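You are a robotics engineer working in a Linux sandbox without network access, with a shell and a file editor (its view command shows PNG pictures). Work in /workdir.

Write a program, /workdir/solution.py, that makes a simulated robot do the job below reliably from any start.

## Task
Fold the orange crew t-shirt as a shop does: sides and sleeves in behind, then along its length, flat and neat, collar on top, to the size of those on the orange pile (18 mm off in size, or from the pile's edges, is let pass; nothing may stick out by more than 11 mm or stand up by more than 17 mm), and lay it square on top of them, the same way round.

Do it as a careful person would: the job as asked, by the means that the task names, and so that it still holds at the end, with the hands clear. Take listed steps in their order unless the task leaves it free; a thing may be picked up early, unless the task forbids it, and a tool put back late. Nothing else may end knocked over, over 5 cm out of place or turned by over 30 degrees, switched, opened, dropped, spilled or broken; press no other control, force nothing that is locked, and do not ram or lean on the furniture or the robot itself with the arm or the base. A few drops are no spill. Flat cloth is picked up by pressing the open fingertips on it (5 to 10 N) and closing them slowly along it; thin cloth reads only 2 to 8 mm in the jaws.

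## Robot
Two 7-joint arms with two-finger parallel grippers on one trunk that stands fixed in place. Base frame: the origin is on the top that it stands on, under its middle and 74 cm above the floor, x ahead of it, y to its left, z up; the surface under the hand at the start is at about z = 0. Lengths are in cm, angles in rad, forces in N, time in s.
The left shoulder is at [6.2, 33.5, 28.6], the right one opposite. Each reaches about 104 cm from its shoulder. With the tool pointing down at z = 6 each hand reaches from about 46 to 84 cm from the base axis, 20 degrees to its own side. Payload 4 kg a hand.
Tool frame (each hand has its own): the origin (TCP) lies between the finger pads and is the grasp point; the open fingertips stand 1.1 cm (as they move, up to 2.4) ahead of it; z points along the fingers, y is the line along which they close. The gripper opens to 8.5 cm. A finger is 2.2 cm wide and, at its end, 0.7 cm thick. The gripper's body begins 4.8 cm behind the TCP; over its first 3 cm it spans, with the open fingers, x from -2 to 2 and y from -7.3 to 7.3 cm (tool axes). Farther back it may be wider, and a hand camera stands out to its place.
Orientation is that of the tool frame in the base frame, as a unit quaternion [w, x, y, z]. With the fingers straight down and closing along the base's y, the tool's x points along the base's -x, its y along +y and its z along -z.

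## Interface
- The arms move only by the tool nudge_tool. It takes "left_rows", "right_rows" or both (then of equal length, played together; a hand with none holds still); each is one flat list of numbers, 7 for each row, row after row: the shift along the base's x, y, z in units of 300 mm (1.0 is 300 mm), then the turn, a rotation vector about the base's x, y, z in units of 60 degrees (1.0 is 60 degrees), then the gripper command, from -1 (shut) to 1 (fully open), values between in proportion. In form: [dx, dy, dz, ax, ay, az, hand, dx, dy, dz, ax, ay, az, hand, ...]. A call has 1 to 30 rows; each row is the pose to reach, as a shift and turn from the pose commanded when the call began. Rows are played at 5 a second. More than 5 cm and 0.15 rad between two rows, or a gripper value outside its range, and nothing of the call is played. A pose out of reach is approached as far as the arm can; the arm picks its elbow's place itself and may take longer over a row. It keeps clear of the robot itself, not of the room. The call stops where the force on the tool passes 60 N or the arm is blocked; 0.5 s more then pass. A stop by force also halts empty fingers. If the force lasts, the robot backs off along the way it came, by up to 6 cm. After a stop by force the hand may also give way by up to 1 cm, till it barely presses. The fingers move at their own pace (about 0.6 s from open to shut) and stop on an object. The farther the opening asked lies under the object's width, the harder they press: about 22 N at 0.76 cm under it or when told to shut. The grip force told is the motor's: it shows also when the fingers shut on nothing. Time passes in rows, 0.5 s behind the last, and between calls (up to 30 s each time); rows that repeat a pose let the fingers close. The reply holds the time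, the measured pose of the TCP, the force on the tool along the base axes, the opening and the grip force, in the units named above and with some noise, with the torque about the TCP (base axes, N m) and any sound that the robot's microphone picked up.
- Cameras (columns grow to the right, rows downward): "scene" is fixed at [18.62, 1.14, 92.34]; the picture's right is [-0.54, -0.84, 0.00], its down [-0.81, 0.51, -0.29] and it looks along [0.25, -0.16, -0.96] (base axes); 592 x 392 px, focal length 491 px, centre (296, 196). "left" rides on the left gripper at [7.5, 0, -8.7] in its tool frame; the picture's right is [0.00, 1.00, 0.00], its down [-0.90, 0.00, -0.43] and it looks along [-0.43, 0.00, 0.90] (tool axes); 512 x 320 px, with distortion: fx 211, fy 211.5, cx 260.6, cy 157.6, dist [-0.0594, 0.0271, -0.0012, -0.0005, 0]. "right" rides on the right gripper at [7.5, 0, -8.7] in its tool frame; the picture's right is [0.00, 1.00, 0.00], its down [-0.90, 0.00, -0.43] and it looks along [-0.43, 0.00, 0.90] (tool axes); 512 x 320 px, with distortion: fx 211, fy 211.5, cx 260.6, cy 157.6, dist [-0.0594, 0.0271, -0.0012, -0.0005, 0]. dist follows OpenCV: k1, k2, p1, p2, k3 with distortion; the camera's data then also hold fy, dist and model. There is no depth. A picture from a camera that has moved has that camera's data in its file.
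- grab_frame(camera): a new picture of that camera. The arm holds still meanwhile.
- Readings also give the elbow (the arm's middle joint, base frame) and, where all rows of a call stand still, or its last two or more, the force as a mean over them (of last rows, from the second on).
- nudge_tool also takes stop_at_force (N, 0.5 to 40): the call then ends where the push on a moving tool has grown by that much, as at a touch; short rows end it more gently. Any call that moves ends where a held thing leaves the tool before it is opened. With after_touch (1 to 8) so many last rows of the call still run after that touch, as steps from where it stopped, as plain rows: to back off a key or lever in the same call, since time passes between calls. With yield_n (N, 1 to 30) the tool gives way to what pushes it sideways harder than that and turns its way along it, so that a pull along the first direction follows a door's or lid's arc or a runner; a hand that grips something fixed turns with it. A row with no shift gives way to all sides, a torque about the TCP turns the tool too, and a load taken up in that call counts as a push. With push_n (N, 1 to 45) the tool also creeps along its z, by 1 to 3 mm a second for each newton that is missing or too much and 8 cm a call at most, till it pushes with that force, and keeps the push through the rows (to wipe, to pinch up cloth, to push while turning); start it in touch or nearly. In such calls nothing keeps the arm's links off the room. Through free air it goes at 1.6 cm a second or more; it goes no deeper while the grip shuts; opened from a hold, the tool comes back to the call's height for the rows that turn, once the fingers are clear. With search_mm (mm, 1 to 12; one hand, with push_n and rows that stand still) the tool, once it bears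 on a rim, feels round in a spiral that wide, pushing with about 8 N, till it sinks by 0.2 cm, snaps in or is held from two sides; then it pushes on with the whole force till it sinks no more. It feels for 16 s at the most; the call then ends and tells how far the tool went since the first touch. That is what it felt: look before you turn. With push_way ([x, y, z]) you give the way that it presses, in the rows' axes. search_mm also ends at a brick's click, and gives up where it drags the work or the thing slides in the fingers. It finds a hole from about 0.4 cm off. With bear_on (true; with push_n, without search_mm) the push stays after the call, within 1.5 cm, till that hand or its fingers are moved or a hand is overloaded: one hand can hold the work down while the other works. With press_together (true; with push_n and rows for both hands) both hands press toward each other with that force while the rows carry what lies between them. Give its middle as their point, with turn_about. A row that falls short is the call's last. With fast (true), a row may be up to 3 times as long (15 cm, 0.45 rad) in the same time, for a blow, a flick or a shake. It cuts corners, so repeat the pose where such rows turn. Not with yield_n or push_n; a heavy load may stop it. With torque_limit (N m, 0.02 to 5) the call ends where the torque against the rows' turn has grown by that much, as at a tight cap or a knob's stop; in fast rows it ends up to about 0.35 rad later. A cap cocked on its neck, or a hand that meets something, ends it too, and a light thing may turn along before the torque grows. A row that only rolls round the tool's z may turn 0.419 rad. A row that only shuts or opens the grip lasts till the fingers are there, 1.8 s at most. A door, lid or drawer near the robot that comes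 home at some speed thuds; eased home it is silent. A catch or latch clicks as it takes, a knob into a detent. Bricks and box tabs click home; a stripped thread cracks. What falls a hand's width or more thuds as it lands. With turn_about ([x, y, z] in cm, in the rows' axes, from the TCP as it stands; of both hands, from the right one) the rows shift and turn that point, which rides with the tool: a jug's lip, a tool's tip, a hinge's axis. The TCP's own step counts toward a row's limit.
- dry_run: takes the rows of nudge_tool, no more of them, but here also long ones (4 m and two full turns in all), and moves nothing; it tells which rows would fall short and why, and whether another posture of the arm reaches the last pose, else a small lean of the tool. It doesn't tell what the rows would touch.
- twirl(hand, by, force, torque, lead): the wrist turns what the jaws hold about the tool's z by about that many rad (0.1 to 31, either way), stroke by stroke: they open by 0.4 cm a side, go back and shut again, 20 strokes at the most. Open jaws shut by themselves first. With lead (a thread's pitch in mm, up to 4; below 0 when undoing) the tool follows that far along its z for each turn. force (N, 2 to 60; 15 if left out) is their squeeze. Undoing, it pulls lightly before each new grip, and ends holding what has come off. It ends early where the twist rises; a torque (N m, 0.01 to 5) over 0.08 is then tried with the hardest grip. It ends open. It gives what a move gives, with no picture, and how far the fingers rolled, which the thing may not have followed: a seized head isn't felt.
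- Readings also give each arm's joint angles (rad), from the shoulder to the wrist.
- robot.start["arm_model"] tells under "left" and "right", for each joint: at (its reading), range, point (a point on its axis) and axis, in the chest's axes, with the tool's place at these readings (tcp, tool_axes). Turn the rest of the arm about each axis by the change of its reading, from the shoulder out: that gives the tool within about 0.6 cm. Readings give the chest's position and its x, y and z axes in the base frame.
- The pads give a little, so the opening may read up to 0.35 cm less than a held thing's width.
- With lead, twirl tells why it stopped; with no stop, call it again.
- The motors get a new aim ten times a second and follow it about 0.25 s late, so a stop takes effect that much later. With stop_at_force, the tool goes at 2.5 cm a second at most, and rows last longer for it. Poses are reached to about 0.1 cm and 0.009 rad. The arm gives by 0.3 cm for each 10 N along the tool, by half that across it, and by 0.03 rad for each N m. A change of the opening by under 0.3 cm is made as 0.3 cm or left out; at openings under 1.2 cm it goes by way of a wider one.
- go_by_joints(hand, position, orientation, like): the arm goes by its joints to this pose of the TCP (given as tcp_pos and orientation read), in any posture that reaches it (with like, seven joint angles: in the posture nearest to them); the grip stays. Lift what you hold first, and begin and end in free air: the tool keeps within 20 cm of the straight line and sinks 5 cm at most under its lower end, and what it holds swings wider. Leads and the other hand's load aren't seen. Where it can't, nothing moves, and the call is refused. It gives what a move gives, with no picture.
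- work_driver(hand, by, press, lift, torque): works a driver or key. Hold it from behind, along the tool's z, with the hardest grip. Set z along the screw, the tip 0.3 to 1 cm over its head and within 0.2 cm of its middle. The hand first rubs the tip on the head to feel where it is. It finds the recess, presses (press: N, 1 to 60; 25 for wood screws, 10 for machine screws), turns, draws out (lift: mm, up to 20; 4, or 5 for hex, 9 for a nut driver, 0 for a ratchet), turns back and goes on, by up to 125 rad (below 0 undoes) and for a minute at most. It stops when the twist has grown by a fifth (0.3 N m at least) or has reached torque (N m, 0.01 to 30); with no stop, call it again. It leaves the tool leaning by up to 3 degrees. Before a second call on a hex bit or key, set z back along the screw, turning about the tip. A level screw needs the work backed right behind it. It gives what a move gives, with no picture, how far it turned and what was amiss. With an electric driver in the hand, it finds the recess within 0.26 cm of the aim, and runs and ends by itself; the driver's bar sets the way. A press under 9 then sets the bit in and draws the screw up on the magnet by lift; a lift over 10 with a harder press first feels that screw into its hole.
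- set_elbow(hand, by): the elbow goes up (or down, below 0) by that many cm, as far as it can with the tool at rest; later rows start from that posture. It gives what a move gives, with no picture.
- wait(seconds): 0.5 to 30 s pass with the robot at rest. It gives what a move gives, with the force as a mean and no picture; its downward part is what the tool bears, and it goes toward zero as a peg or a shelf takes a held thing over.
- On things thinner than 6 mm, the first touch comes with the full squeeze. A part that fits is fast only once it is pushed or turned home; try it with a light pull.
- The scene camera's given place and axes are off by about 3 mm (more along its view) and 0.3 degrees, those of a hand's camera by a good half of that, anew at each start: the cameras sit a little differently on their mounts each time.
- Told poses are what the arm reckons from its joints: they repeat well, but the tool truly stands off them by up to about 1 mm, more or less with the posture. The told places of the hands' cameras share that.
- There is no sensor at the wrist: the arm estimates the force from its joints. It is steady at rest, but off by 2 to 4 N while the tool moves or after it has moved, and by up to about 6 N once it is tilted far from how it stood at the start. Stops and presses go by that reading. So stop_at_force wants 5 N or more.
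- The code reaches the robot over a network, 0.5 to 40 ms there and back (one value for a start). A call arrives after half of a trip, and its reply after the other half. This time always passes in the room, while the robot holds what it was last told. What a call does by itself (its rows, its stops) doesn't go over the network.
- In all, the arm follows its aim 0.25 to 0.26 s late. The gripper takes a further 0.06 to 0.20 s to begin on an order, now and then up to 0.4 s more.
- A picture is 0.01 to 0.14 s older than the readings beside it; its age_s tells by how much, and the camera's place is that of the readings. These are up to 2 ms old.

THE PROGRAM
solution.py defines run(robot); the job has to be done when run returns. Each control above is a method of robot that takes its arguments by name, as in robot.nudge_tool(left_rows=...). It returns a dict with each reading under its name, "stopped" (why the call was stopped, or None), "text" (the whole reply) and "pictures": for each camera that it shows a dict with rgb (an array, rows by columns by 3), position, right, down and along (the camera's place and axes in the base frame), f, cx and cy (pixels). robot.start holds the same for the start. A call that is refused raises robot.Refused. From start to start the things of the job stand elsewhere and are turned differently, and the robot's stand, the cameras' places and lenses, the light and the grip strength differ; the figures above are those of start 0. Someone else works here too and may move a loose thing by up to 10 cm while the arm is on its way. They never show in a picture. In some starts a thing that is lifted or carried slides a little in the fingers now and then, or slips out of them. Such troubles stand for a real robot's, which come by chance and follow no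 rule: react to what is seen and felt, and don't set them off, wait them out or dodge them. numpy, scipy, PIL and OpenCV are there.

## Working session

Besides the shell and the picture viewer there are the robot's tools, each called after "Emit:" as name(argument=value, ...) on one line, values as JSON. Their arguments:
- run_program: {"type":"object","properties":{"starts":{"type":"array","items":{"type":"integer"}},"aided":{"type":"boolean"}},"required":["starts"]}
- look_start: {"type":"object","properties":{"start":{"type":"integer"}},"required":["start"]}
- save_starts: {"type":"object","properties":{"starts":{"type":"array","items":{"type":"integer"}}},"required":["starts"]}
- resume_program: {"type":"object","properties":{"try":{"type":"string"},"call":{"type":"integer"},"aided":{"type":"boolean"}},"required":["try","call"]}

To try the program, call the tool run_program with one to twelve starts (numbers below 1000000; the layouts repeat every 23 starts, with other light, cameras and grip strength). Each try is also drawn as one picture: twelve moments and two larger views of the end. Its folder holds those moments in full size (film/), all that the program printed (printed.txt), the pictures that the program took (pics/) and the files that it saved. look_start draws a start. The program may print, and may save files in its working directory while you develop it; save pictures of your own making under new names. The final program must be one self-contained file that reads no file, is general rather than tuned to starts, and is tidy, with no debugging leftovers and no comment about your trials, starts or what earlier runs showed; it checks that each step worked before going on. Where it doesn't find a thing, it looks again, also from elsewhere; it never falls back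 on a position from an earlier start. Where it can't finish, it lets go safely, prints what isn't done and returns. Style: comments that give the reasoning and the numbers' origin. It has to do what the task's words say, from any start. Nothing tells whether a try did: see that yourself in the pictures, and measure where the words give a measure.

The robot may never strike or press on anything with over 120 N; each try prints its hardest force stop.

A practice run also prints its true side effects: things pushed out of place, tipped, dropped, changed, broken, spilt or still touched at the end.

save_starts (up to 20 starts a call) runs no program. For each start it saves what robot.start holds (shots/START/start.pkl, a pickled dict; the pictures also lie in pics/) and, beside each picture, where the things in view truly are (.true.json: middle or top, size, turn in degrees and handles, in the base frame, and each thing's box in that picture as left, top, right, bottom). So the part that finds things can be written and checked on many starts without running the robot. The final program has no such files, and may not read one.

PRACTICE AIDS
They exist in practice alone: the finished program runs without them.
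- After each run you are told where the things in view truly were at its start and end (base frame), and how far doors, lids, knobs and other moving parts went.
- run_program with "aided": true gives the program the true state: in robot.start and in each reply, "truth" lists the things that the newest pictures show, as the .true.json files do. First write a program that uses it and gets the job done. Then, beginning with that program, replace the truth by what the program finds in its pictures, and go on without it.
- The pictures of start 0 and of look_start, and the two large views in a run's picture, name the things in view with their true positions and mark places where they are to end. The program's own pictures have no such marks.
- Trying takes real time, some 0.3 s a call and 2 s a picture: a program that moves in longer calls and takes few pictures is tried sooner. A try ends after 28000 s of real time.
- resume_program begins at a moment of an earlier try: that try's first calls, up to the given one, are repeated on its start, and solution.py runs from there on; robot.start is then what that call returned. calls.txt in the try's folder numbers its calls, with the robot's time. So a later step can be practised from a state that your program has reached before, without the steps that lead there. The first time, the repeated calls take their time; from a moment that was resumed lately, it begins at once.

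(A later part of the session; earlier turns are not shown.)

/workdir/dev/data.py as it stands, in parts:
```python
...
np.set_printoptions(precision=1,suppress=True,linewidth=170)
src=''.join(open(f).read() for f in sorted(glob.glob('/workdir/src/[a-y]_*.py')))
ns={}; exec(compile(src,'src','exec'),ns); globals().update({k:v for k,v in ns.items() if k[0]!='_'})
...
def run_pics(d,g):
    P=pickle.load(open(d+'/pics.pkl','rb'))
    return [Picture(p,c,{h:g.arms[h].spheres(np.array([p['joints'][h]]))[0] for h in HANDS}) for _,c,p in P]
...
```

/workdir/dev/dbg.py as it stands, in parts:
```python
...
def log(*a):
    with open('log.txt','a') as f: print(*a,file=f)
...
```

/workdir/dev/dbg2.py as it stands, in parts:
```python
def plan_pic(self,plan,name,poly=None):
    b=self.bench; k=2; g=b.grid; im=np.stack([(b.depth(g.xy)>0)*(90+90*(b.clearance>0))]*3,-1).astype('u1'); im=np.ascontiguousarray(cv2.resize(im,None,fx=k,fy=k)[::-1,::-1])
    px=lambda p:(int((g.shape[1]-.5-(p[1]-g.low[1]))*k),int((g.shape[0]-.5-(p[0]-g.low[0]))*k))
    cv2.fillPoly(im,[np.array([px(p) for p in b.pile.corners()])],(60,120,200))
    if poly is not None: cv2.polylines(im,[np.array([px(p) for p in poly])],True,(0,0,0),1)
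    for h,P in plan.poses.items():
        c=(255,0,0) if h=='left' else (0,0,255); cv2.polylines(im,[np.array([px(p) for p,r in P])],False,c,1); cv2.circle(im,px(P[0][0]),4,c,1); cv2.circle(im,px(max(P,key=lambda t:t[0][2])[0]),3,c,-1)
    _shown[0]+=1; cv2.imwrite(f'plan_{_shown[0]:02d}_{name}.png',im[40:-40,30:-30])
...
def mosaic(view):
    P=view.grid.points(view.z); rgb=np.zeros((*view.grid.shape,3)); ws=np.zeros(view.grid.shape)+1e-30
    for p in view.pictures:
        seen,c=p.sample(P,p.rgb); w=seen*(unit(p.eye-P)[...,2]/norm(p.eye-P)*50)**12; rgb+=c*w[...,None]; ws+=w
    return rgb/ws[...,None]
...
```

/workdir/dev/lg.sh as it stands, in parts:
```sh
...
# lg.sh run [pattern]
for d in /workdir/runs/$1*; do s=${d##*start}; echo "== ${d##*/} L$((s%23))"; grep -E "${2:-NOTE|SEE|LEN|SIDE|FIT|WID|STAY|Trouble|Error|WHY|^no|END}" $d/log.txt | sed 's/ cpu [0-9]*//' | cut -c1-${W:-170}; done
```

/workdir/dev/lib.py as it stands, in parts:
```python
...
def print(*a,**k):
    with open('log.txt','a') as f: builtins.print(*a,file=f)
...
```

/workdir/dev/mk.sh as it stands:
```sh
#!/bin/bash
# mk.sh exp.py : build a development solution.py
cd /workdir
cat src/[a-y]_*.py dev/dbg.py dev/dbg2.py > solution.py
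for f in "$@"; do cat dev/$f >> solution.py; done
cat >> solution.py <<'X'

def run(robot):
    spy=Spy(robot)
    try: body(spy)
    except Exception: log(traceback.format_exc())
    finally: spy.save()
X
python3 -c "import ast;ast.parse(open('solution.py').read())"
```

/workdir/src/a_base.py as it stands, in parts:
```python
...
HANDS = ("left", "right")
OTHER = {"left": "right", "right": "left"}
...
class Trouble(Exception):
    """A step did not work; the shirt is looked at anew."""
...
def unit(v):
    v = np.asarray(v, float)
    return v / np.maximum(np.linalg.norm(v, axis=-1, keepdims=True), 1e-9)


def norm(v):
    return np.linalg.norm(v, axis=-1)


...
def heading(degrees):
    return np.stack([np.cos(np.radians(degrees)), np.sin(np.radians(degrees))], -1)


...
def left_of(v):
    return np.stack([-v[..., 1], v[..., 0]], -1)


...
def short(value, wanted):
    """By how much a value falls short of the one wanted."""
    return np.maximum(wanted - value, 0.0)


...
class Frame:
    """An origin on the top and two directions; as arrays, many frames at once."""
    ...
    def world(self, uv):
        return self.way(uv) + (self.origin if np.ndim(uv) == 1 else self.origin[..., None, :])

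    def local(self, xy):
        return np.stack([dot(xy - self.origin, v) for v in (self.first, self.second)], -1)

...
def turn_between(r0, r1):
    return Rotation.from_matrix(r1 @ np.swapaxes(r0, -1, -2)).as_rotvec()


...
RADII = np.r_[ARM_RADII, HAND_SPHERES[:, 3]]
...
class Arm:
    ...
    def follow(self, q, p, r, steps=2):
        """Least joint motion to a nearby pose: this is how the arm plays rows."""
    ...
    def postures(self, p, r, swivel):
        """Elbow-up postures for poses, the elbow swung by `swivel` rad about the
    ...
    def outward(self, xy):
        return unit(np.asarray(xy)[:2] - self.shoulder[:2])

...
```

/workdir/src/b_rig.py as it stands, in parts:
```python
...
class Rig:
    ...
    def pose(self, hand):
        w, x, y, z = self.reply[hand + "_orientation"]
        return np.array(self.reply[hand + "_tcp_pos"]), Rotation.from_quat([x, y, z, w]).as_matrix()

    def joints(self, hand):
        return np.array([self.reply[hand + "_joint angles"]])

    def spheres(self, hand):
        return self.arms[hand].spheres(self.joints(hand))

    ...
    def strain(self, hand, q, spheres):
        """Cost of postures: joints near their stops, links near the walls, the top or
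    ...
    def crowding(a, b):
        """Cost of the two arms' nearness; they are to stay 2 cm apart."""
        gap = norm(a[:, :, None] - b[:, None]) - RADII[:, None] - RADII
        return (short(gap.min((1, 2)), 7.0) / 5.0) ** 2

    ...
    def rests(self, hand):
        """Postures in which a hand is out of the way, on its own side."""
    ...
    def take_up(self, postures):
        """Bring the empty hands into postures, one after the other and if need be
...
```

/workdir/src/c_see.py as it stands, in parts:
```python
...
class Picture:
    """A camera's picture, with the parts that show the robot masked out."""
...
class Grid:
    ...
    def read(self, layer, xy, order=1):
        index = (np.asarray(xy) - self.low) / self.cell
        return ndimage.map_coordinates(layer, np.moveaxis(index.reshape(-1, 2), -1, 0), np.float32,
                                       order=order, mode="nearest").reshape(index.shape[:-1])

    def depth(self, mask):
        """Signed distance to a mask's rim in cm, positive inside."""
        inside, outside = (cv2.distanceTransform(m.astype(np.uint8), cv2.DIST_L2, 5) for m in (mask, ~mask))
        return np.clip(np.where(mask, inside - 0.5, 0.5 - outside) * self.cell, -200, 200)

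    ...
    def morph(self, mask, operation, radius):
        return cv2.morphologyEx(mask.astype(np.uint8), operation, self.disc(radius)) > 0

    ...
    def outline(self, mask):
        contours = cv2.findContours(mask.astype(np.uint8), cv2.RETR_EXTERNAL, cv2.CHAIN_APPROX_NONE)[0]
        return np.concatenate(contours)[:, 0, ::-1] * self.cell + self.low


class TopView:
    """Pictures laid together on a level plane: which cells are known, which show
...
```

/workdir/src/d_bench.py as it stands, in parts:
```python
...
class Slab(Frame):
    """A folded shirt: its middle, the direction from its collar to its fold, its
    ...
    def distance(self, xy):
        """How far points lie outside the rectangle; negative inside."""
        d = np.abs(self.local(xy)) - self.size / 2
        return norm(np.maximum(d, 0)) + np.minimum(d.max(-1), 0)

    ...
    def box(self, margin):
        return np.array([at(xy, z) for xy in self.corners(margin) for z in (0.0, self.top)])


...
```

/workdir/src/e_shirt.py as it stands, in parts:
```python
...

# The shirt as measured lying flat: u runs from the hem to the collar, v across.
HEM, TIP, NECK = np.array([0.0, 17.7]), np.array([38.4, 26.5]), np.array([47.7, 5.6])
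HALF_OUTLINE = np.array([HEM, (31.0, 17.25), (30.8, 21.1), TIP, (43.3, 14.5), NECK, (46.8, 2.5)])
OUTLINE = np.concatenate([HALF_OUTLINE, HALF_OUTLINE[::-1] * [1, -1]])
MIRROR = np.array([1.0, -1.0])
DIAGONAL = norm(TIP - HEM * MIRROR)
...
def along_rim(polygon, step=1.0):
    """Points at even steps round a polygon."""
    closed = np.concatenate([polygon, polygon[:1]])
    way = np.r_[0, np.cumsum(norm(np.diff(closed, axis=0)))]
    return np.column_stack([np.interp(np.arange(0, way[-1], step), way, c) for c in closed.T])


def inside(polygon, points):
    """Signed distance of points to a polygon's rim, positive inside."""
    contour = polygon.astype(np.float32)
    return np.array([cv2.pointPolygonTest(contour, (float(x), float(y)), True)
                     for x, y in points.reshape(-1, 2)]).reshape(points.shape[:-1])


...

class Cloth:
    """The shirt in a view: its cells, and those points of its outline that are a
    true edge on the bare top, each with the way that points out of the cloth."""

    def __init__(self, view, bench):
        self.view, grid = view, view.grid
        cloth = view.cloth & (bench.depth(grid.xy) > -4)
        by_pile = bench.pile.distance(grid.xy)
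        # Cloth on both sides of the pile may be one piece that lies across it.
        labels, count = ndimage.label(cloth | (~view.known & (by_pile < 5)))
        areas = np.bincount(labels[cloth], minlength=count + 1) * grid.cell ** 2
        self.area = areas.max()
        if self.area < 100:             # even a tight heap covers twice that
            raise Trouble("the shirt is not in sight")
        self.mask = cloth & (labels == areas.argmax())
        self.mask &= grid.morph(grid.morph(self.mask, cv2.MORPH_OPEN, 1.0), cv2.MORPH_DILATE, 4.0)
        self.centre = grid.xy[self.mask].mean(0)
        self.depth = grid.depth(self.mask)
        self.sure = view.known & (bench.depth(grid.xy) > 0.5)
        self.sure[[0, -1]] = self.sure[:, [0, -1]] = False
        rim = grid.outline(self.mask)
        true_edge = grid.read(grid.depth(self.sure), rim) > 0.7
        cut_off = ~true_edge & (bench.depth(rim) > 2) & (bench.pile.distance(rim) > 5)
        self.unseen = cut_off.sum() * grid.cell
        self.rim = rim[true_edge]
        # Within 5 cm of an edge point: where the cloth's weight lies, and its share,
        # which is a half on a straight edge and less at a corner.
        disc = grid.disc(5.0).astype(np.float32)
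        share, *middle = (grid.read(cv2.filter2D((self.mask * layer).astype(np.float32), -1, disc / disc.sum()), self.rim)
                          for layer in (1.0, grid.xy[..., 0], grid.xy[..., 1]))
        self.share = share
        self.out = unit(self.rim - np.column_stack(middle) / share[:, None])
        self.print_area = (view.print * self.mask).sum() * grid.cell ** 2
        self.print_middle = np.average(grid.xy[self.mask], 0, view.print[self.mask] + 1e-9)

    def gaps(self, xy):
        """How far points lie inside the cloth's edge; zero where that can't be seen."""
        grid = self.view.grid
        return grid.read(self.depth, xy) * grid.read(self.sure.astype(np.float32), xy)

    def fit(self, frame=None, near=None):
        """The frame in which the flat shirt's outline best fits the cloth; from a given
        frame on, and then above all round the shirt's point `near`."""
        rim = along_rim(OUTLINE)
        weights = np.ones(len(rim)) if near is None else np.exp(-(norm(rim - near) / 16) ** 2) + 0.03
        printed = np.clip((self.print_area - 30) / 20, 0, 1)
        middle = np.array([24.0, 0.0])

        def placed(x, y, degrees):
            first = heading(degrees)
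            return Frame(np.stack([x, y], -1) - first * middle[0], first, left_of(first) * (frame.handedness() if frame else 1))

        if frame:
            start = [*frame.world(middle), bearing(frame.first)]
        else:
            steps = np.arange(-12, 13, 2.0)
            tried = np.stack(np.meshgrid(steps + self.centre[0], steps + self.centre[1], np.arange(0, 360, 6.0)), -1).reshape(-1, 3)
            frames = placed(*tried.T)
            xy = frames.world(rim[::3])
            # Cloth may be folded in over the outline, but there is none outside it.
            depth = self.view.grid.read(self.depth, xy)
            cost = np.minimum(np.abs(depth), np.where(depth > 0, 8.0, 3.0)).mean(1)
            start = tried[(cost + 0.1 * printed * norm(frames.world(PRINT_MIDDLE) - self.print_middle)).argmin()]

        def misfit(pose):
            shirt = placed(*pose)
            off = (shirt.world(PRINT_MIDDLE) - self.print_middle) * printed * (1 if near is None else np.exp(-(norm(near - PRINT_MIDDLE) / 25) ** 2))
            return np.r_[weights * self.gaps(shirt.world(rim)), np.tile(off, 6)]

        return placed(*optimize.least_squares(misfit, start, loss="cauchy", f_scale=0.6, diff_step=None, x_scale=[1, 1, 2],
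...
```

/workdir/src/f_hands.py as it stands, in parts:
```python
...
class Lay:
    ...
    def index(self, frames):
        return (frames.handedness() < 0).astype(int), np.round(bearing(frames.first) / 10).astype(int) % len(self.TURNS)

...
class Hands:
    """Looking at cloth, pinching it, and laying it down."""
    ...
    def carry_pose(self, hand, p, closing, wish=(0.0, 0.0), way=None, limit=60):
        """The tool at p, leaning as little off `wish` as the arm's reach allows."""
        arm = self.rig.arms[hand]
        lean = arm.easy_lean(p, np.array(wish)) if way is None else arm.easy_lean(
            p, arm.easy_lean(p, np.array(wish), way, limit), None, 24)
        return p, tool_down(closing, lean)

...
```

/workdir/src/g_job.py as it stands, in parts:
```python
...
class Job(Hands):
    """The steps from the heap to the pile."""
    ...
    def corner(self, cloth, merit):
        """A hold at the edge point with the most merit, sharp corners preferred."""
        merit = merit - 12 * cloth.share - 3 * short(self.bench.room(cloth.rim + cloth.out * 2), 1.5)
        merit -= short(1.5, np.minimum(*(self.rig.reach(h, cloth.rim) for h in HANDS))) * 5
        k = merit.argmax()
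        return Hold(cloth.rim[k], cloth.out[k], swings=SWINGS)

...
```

View /workdir/dev/v.png

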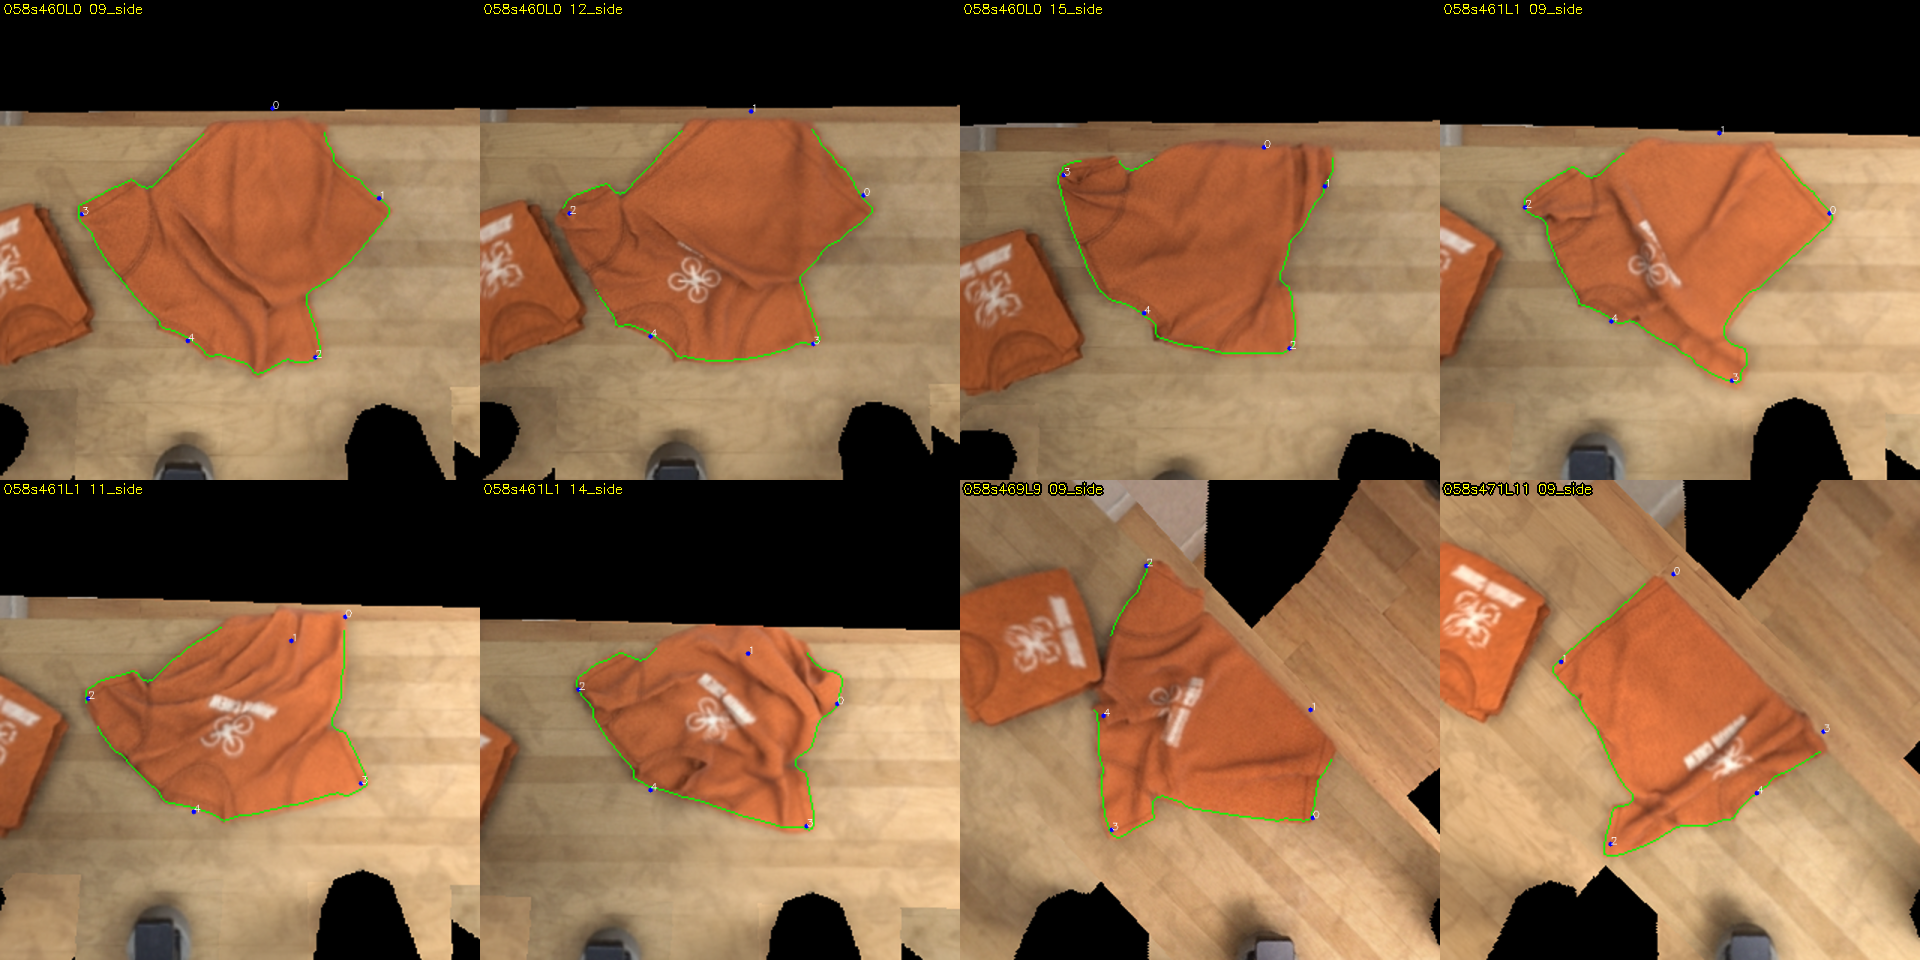

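```bash
cd /workdir; cat > dev/exp11.py <<'X'
def dry(g,h,p1,r1,n=20):
    p0,r0=g.aim[h]; rows=[]
    for f in np.arange(1,n+1)/n: rows+=[*((p1-p0)*f/30),*(turn_between(r0,r1)*f/(np.pi/3)),1]
    r=g.robot.robot.dry_run(**{h+'_rows':[float(x) for x in rows]}); log('DRY',h,p0.round(),p1.round(),[k for k in r if k not in('text',)][:8],r['text'][:700])
    q=g.joints(h); out=[]
    for f in np.arange(1,n+1)/n:
        q=g.arms[h].follow(q,(p0+(p1-p0)*f)[None],(Rotation.from_rotvec(turn_between(r0,r1)*f).as_matrix()@r0)[None],3); s=g.arms[h].spheres(q)
        d=norm(s[0,4:,:2]-[0,0])-RADII[4:]; out.append(f'{g.strain(h,q,s)[0]:.1f}/{g.crowding(s,g.spheres(OTHER[h]))[0]:.1f}/{d.min():.0f}#{d.argmin()+4}')
    log(*out)
def body(robot):
    j=Hands(robot); g=j.rig; g.take_up({h:g.rests(h)[2] for h in HANDS})
    for h,p0,p1 in(('left',(35,-5,54),(0,-16,54)),('left',(30,10,54),(-10,0,54)),('right',(20,13,30),(-10,0,30)),('right',(30,0,45),(0,0,45)),('left',(30,0,20),(0,0,20)),('right',(25,-5,20),(5,25,20))):
        p0,p1=np.array(p0,float),np.array(p1,float); c=-left_of(g.arms[h].outward(p0)); _,r=j.carry_pose(h,p0,c)
        try:
            g.take_up({h:g.arms[h].postures(p0[None],r[None],np.zeros(1))[0],OTHER[h]:g.rests(OTHER[h])[2]}); dry(g,h,p1,j.carry_pose(h,p1,c)[1])
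        except Trouble as w: log('no',w)
X
dev/mk.sh exp11.py; grep -n -B6 -A1 "NOTE lay ('left', 'right') \[58" runs/058_start478/log.txt | tail -3 | cut -c1-200; grep '^#6[4-9]' runs/058_start478/log.txt | cut -c1-200
```

```text
76-SIDE [ 27.25 -20.25] [ 50.  -43.5] 32.52883336364832
77:NOTE lay ('left', 'right') [58.0, -20.0] 100 10 42.0 1.24 1.13 0.55 cpu 13
78-#64 go_by  t=135.9 real=5 r:[49.8, -43.1, 11.1] F[0.8, 1.5, 1.4] o8.47 
#64 go_by  t=135.9 real=5 r:[49.8, -43.1, 11.1] F[0.8, 1.5, 1.4] o8.47 
#65 go_by  t=140.3 real=5 l:[27.7, -20.3, 11.1] F[1.4, -0.9, 0.3] o8.51 
#66 pic[16] left  [[49.0, -43.7, 1.1], [26.9, -20.4, 0.2], [49.2, 11.9, 1.8], [40.8, -37.0, 0.8]] [47.2, -12.6, 0.2] 0.39 4.5
#67 pic[17] right  [[49.0, -43.7, 1.1], [26.9, -20.4, 0.2], [49.2, 11.9, 1.8], [40.8, -37.0, 0.8]] [47.2, -12.6, 0.2] 0.39 4.5
#68 nudge  t=142.1 real=8 l:[27.5, -20.3, 2.4] F[1.0, -0.1, 1.5] o4.95 r:[49.8, -43.1, 2.5] F[-0.3, -0.3, 7.4] o5.08 
#69 nudge  t=143.6 real=16 l:[29.7, -20.1, 2.6] F[-1.6, -1.0, 4.7] o0.35 r:[48.9, -41.3, 2.8] F[2.0, -1.2, 6.9] o0.35 
```

Emit:
run_program(starts=[14], aided=true)

```text
start 14: the program ran to its end; ended at 49 s after 20 calls; force stops 0; side effects: none; picture: runs/059_start14/film.png
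truly, at the start (base frame, cm): orange crew t-shirt middle [39.8, 39.5, 3.0], its own corners (two of the hem, then the upper outer ends) [[47.7, 38.3, 0.2], [40.6, 42.5, 0.5], [40.0, 48.1, 0.1], [46.3, 31.3, 0.1]], the middle of its top edge [29.7, 40.8, 0.9], 18% lying open; folded orange t-shirt middle [35.8, 67.7, 3.1], turned 107.0 degrees; folded orange t-shirt middle [34.9, 66.4, 1.0], turned 105.0 degrees
truly, at the end (base frame, cm): orange crew t-shirt middle [39.8, 39.5, 3.0], its own corners (two of the hem, then the upper outer ends) [[47.7, 38.3, 0.2], [40.6, 42.5, 0.5], [40.0, 48.1, 0.1], [46.3, 31.3, 0.1]], the middle of its top edge [29.7, 40.8, 0.9], 18% lying open; folded orange t-shirt middle [35.8, 67.7, 3.1], turned 107.0 degrees; folded orange t-shirt middle [34.9, 66.4, 1.0], turned 105.0 degrees
```

```bash
cd /workdir; grep -v '^#' runs/059_start14/log.txt
```

```text
DRY left [35. -5. 54.] [  0. -16.  54.] ['stopped', 'every row is in reach', 'truth', 'pictures'] every row is in reach
0.0/0.0/20#10 0.0/0.0/19#10 0.0/0.0/18#10 0.0/0.0/17#10 0.0/0.0/16#11 0.0/0.0/15#11 0.0/0.0/14#11 0.0/0.0/12#11 0.0/0.0/11#11 0.0/0.0/10#11 0.0/0.0/9#11 0.0/0.0/7#11 0.0/0.0/6#11 0.0/0.0/5#11 0.0/0.0/4#11 0.0/0.0/3#11 0.0/0.0/1#11 0.0/0.0/0#11 0.0/0.0/-1#11 0.0/0.0/-2#11
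DRY left [30. 10. 54.] [-10.   0.  54.] ['stopped', 'left hand would fall short', 'truth', 'pictures'] left hand would fall short: row 19, 20 (row 19: the arm would meet the robot's body; short by 2.2 cm and 0.017 rad; no clear posture reaches the last pose from here; it does with the tool turned by [0.349, 0.367, -0.122] rad about the base axes)
0.0/0.0/22#12 0.0/0.0/21#12 0.0/0.0/19#15 0.0/0.0/17#15 0.0/0.0/15#15 0.0/0.0/13#15 0.0/0.0/11#15 0.0/0.0/9#15 0.0/0.0/7#15 0.0/0.0/5#15 0.0/0.0/3#15 0.0/0.0/1#15 0.0/0.0/-1#15 0.0/0.0/-1#15 0.0/0.0/-0#15 0.0/0.0/-2#21 0.0/0.0/-2#21 0.0/0.0/-1#20 0.0/0.0/-1#22 0.0/0.0/0#22
DRY right [20. 13. 30.] [-10.   0.  30.] ['stopped', 'right hand would fall short', 'truth', 'pictures'] right hand would fall short: row 16, 17, 18, 19, 20 (row 16: the arm would meet the robot's body; short by 1.7 cm and 0.0 rad; no clear posture reaches the last pose from here)
0.0/0.0/11#10 0.0/0.0/10#10 0.0/0.0/9#10 0.0/0.0/8#10 0.0/0.0/7#11 0.0/0.0/6#11 0.0/0.0/5#11 0.0/0.0/3#11 0.0/0.0/2#11 0.0/0.0/1#11 0.0/0.0/0#11 0.0/0.0/-1#11 0.0/0.0/-1#11 0.0/0.0/-1#12 0.0/0.0/-1#12 0.0/0.0/-1#15 0.0/0.0/-1#15 0.0/0.0/0#15 0.0/0.0/2#15 0.0/0.0/3#15
DRY right [30. -0. 45.] [ 0.  0. 45.] ['stopped', 'every row is in reach', 'truth', 'pictures'] every row is in reach
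0.0/0.0/19#10 0.0/0.0/19#10 0.0/0.0/18#10 0.0/0.0/17#11 0.0/0.0/16#11 0.0/0.0/15#11 0.0/0.0/14#16 0.0/0.0/12#16 0.0/0.0/11#16 0.0/0.0/9#16 0.0/0.0/8#16 0.0/0.0/6#16 0.0/0.0/5#16 0.0/0.0/3#16 0.0/0.0/2#16 0.0/0.0/1#16 0.0/0.0/-1#12 0.0/0.0/-2#12 0.0/0.0/-4#12 0.0/0.0/-5#12
DRY left [30.  0. 20.] [ 0.  0. 20.] ['stopped', 'left hand would fall short', 'truth', 'pictures'] left hand would fall short: row 19, 20 (row 19: the arm would meet the robot's body; short by 1.5 cm and 0.0 rad; no clear posture reaches the last pose from here; it does with the tool turned by [0.419, 0.314, 0.0] rad about the base axes)
0.0/0.0/20#10 0.0/0.0/19#10 0.0/0.0/18#10 0.0/0.0/17#10 0.0/0.0/16#11 0.0/0.0/15#11 0.0/0.0/14#15 0.0/0.0/12#15 0.0/0.0/11#15 0.0/0.0/9#15 0.0/0.0/8#15 0.0/0.0/6#15 0.0/0.0/5#15 0.1/0.0/3#15 0.4/0.0/2#15 0.8/0.0/1#15 1.3/0.0/-1#12 1.6/0.0/-2#12 1.8/0.0/-4#12 1.8/0.0/-5#12
DRY right [25. -5. 20.] [ 5. 25. 20.] ['stopped', 'right hand would fall short', 'truth', 'pictures'] right hand would fall short: row 18, 19, 20 (row 18: the arm would meet the other arm; short by 1.2 cm and 0.0 rad; no clear posture reaches the last pose from here)
0.0/0.0/18#16 0.0/0.0/17#16 0.0/0.0/16#11 0.0/0.0/15#11 0.0/0.0/14#11 0.0/0.0/13#11 0.0/0.0/12#11 0.0/0.0/11#10 0.0/0.0/10#10 0.0/0.0/9#10 0.0/0.0/8#10 0.0/0.0/7#10 0.0/0.0/7#10 0.0/0.2/6#10 0.0/0.6/6#10 0.0/1.2/5#9 0.0/2.1/4#9 0.0/3.1/4#9 0.0/4.3/3#9 0.0/5.3/3#9
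END real 49 sim 49.3
```

```bash
cd /workdir; cat > dev/st.py <<'X'
# load recorded states as Cloth objects
import sys,glob,pickle,os,re,numpy as np,cv2
sys.path.insert(0,'/workdir/dev')
import builtins
ns={}; exec(compile(''.join(open(f).read() for f in sorted(glob.glob('/workdir/src/[a-y]_*.py')))+open('/workdir/dev/dbg.py').read()+open('/workdir/dev/dbg2.py').read(),'src','exec'),ns)
globals().update({k:v for k,v in ns.items() if k[0]!='_'})
class Fake:
    def __init__(s,n): s.start=pickle.load(open(f'/workdir/shots/{n%23}/start.pkl','rb'))
def states(pattern,names=None):
    for d in sorted(x for p in pattern.split(',') for x in glob.glob('/workdir/runs/'+p)):
        if not os.path.exists(d+'/states.pkl'): continue
        S=pickle.load(open(d+'/states.pkl','rb')); P=pickle.load(open(d+'/pics.pkl','rb')); n=int(d.split('start')[-1])
        for k,s in enumerate(S):
            if names and not any(s['name'].startswith(x) for x in names): continue
            j=Job(Fake(n)); b=j.bench; p=s['pile']; b.pile=Slab(p['centre'],p['along'],p['size'],p['top']); b.normal=s['normal']; b.along=left_of(b.normal); b.offset=s['offset']; b.clearance=s['clearance']; j.rig.walls=s['walls']; b.colours=s['colours']
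            pics=[Picture(P[i][2],P[i][1],{h:j.rig.arms[h].spheres(np.array([P[i][2]['joints'][h]]))[0] for h in HANDS}) for i in s['pics']]
            yield f"{d.split('/')[-1][:3]}s{n}.{k}{s['name']}",j,s,pics
def cloths(pattern,names=None):
    for name,j,s,pics in states(pattern,names):
        yield name,j,s,Cloth(TopView(pics,j.bench,s['centre'],55,.5,j.bench.pile.box(1.5)),j.bench)
def tile(c,name,lines=(),marks=(),W=330,half=38,view=None,centre=None):
    v=view or c.view; g=v.grid; centre=c.centre if centre is None else centre; rgb=np.pad(mosaic(v),((200,200),(200,200),(0,0))); i=((centre-g.low)/g.cell).astype(int)+200; n=int(half/g.cell)
    im=cv2.resize(rgb[i[0]-n:i[0]+n,i[1]-n:i[1]+n][::-1,::-1,::-1].astype('u1'),(W,W),interpolation=cv2.INTER_AREA if W<2*n else cv2.INTER_CUBIC); c0=g.low+(i-200-.5)*g.cell
    px=lambda p:(int(round(W/2-(p[1]-c0[1])*W/2/half)),int(round(W/2-(p[0]-c0[0])*W/2/half)))
    for k,l in enumerate(lines): cv2.polylines(im,[np.array([px(p) for p in l])],False,[(0,255,0),(255,255,0),(255,0,255)][k%3],1)
    for k,p in enumerate(marks): cv2.circle(im,px(p),3,(255,0,0),-1); cv2.putText(im,str(k),px(p),0,.45,(255,255,255),1)
    for r,t in enumerate(name.split('\n')): cv2.putText(im,t,(3,13+15*r),0,.45,(0,0,0),3); cv2.putText(im,t,(3,13+15*r),0,.45,(0,255,255),1)
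    return im
def sheet(ims,c=6):
    while len(ims)%c: ims.append(ims[0]*0)
    cv2.imwrite('/workdir/dev/v.png',np.vstack([np.hstack(ims[i:i+c]) for i in range(0,len(ims),c)]))
X
cat > dev/t15.py <<'X'
from st import *
import time
FLANK=np.array([HEM,(31.0,17.25),(30.8,21.1),TIP,(43.3,14.5),(46.0,9.0)])
def along_line(line,step=1.0):
    way=np.r_[0,np.cumsum(norm(np.diff(line,axis=0)))]
    return np.column_stack([np.interp(np.arange(0,way[-1],step),way,c) for c in line.T])
def flanks(self):
    grid=self.view.grid
    line=along_line(FLANK,2.0); out=left_of(unit(np.gradient(line,axis=0)))
    probes=np.concatenate([line-1.5*out,line+1.5*out,[HEM+(-1.5,0),HEM+(-1.5,-3),HEM+(-1.5,3)]]); wanted=inside(OUTLINE,probes)
    sure=self.sure.astype('f4')
    def cost(pose,side):
        first=heading(pose[...,2]); f=Frame(0*first,first,left_of(first)*side); f.origin=pose[...,:2]-f.way(TIP); xy=f.world(probes); s=grid.read(sure,xy,0)
        return (np.minimum(np.abs(grid.read(self.depth,xy)-wanted),3.0)*s+1.5*(1-s)).mean(-1),f
    found=[]
    for side in(1,-1):
        tips=self.rim[::6]; poses=np.concatenate([np.c_[tips,np.full(len(tips),a)] for a in range(0,360,5)]); c=cost(poses,side)[0]; best=poses[c.argmin()]
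        for step in(1,1,.5,.25):
            poses=best+step*np.array(list(itertools.product((-1,0,1),repeat=3)))*(1,1,2); c,f=cost(poses,side); best=poses[c.argmin()]
        found.append((c.min(),f[c.argmin()]))
    return sorted(found,key=lambda t:t[0])
ims=[]
for name,j,s,c in cloths(sys.argv[1],('diag','side')):
    t=time.time(); F=flanks(c); T=np.array(s['truth']['own_corners'])[:,:2]
    err=[min(max(norm(f.world(HEM)-T[a]),norm(f.world(TIP)-T[b])) for a,b in((0,3),(1,2))) for _,f in F]
    ims.append(tile(c,f'{name} p{c.print_area:.0f}\n'+' '.join(f'{x[0]:.2f}/{e:.0f}' for x,e in zip(F,err)),[f.world(FLANK) for _,f in F],T))
print(time.time()-t); sheet(ims)
X
cd dev; python3 t15.py '058*'
```

```text
0.13650178909301758
```

View /workdir/dev/v.png

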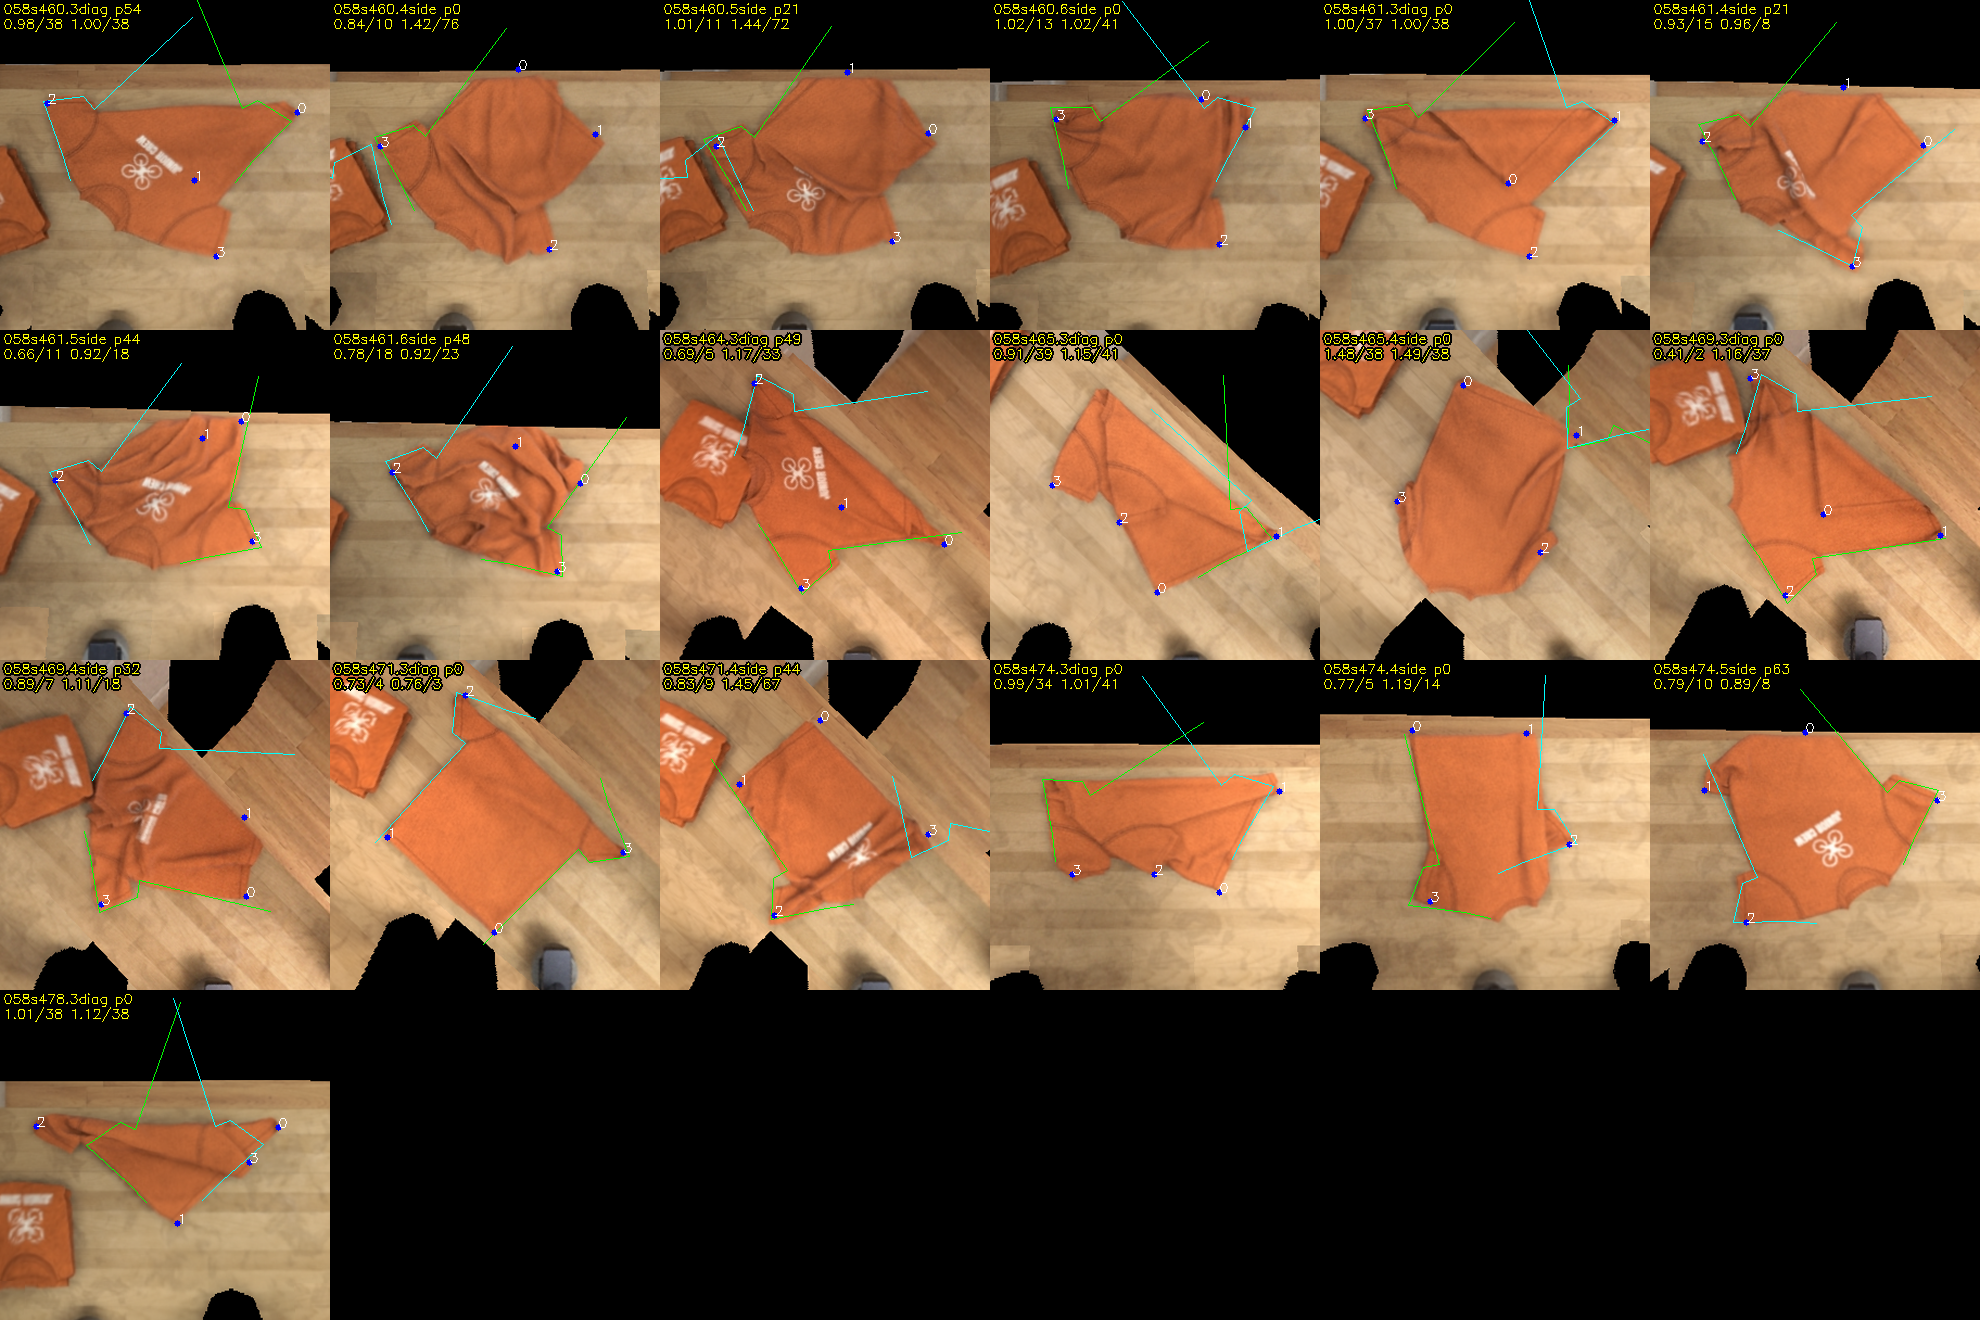

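```bash
cd /workdir; cp -r src old/src_058; python3 - <<'X'
s=open('src/e_shirt.py').read()
a=s.index("# The shirt as measured lying flat"); b=s.index("MIRROR = ")
s=s[:a]+'''# The shirt as measured lying flat: u runs from the hem to the collar, v across.
HEM, ARMPIT, TIP, SEAM, NECK = np.array([(0, 17.7), (31, 17.25), (38.4, 26.5), (43.3, 14.5), (47.7, 5.6)])
HALF_OUTLINE = np.array([HEM, ARMPIT, (30.8, 21.1), TIP, SEAM, NECK, (46.8, 2.5)])
OUTLINE = np.concatenate([HALF_OUTLINE, HALF_OUTLINE[::-1] * [1, -1]])
'''+s[b:]
a=s.index("class Cloth:"); b=s.index("    def gaps(self")
s=s[:a]+'''class Cloth:
    """The shirt in a view: its cells and its rim. For each point of the rim: whether it
    is a true edge on the bare top, and the way that points out of the cloth."""
    STEP = 0.5                  # between the rim's points

    def __init__(self, view, bench):
        self.view, grid = view, view.grid
        cloth = view.cloth & (bench.depth(grid.xy) > -4)
        by_pile = bench.pile.distance(grid.xy)
        # Cloth on both sides of the pile may be one piece that lies across it.
        labels, count = ndimage.label(cloth | (~view.known & (by_pile < 5)))
        areas = np.bincount(labels[cloth], minlength=count + 1) * grid.cell ** 2
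        self.area = areas.max()
        if self.area < 100:             # even a tight heap covers twice that
            raise Trouble("the shirt is not in sight")
        self.mask = cloth & (labels == areas.argmax())
        self.mask &= grid.morph(grid.morph(self.mask, cv2.MORPH_OPEN, 1.0), cv2.MORPH_DILATE, 4.0)
        self.cells = grid.xy[self.mask]
        self.centre = self.cells.mean(0)
        self.depth = grid.depth(self.mask)
        self.sure = view.known & (bench.depth(grid.xy) > 0.5)
        self.sure[[0, -1]] = self.sure[:, [0, -1]] = False
        self.rim = rim = along_rim(ndimage.gaussian_filter1d(grid.outline(self.mask), 1.5, 0, mode="wrap"), self.STEP)
        self.true_edge = grid.read(grid.depth(self.sure), rim) > 0.7
        self.unseen = (~self.true_edge & (bench.depth(rim) > 2) & (bench.pile.distance(rim) > 5)).sum() * self.STEP
        # Within 4 cm of an edge point: where the cloth's weight lies, and its share,
        # which is a half on a straight edge and a quarter at a square corner.
        disc = grid.disc(4.0).astype(np.float32)
        self.share, *middle = (grid.read(cv2.filter2D((self.mask * layer).astype(np.float32), -1, disc / disc.sum()), rim)
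                               for layer in (1.0, grid.xy[..., 0], grid.xy[..., 1]))
        self.out = unit(rim - np.column_stack(middle) / self.share[:, None])
        self.corners = np.flatnonzero((self.share == ndimage.minimum_filter1d(self.share, 11, mode="wrap"))
                                      & (self.share < 0.44) & self.true_edge)
        self.print_area = (view.print * self.mask).sum() * grid.cell ** 2
        self.print_middle = np.average(self.cells, 0, view.print[self.mask] + 1e-9)

    def flanks(self):
        """Stretches of the rim that look like the shirt's side, from the hem's corner by
        the armpit's notch to the sleeve's tip, the likeliest first. Each comes as its
        unlikeness, the shirt's frame, and the rim's points at the hem's corner and at
        the shoulder seam (or, if that is folded away, at the tip)."""
        rim, share, count, found = self.rim, self.share, len(self.rim), []
        notches = np.flatnonzero((share == ndimage.maximum_filter1d(share, 15, mode="wrap")) & (share > 0.56))
        for armpit, way in itertools.product(notches, (1, -1)):
            options = []
            for hem, tip in itertools.permutations(self.corners, 2):
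                side, sleeve = (way * steps % count * self.STEP for steps in (armpit - hem, tip - armpit))
                if not (18 < side < 38 and 7 < sleeve < 20):
                    continue
                first = unit(rim[armpit] - rim[hem])
                frame = Frame((0, 0), first, left_of(first) * np.sign(left_of(first) @ self.out[armpit]))
                frame.origin = rim[armpit] - frame.way(ARMPIT)
                seam = (tip + way * int(norm(SEAM - TIP) / self.STEP + 2)) % count
                shorter = frame.local(rim[hem])[0]      # pleats shorten the side; nothing lengthens it
                off = [shorter / (5 if shorter > 0 else 2), (side - ARMPIT[0] + shorter) / 2,
                       norm(frame.local(rim[tip]) - TIP) / 3, *short(0.27, share[[hem, tip]]) / 0.08]
                open_seam = norm(frame.local(rim[seam]) - SEAM) < 4.5 and self.true_edge[seam]
                options.append((norm(np.array(off)) + (not open_seam), frame, hem, seam if open_seam else tip))
            found += sorted(options, key=lambda option: option[0])[:1]
        return sorted((option for option in found if option[0] < 3.5), key=lambda option: option[0])

'''+s[b:]
open('src/e_shirt.py','w').write(s)
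s=open('src/c_see.py').read()
s=s.replace('''        return np.concatenate(contours)[:, 0, ::-1] * self.cell + self.low''','''        return max(contours, key=len)[:, 0, ::-1] * self.cell + self.low''')
open('src/c_see.py','w').write(s)
X
cat > dev/t15.py <<'X'
from st import *
ims=[]
for name,j,s,c in cloths(sys.argv[1],sys.argv[2].split(',')):
    F=c.flanks(); T=np.array(s['truth']['own_corners'])[:,:2]
    ims.append(tile(c,f'{name} p{c.print_area:.0f} a{c.area:.0f}\n'+' '.join(f'{x[0]:.2f}' for x in F),[[c.rim[h],f.world(ARMPIT),c.rim[m]] for _,f,h,m in F],T))
sheet(ims)
X
cd dev; python3 t15.py '058*' diag,side
```

```text
(no output)
```

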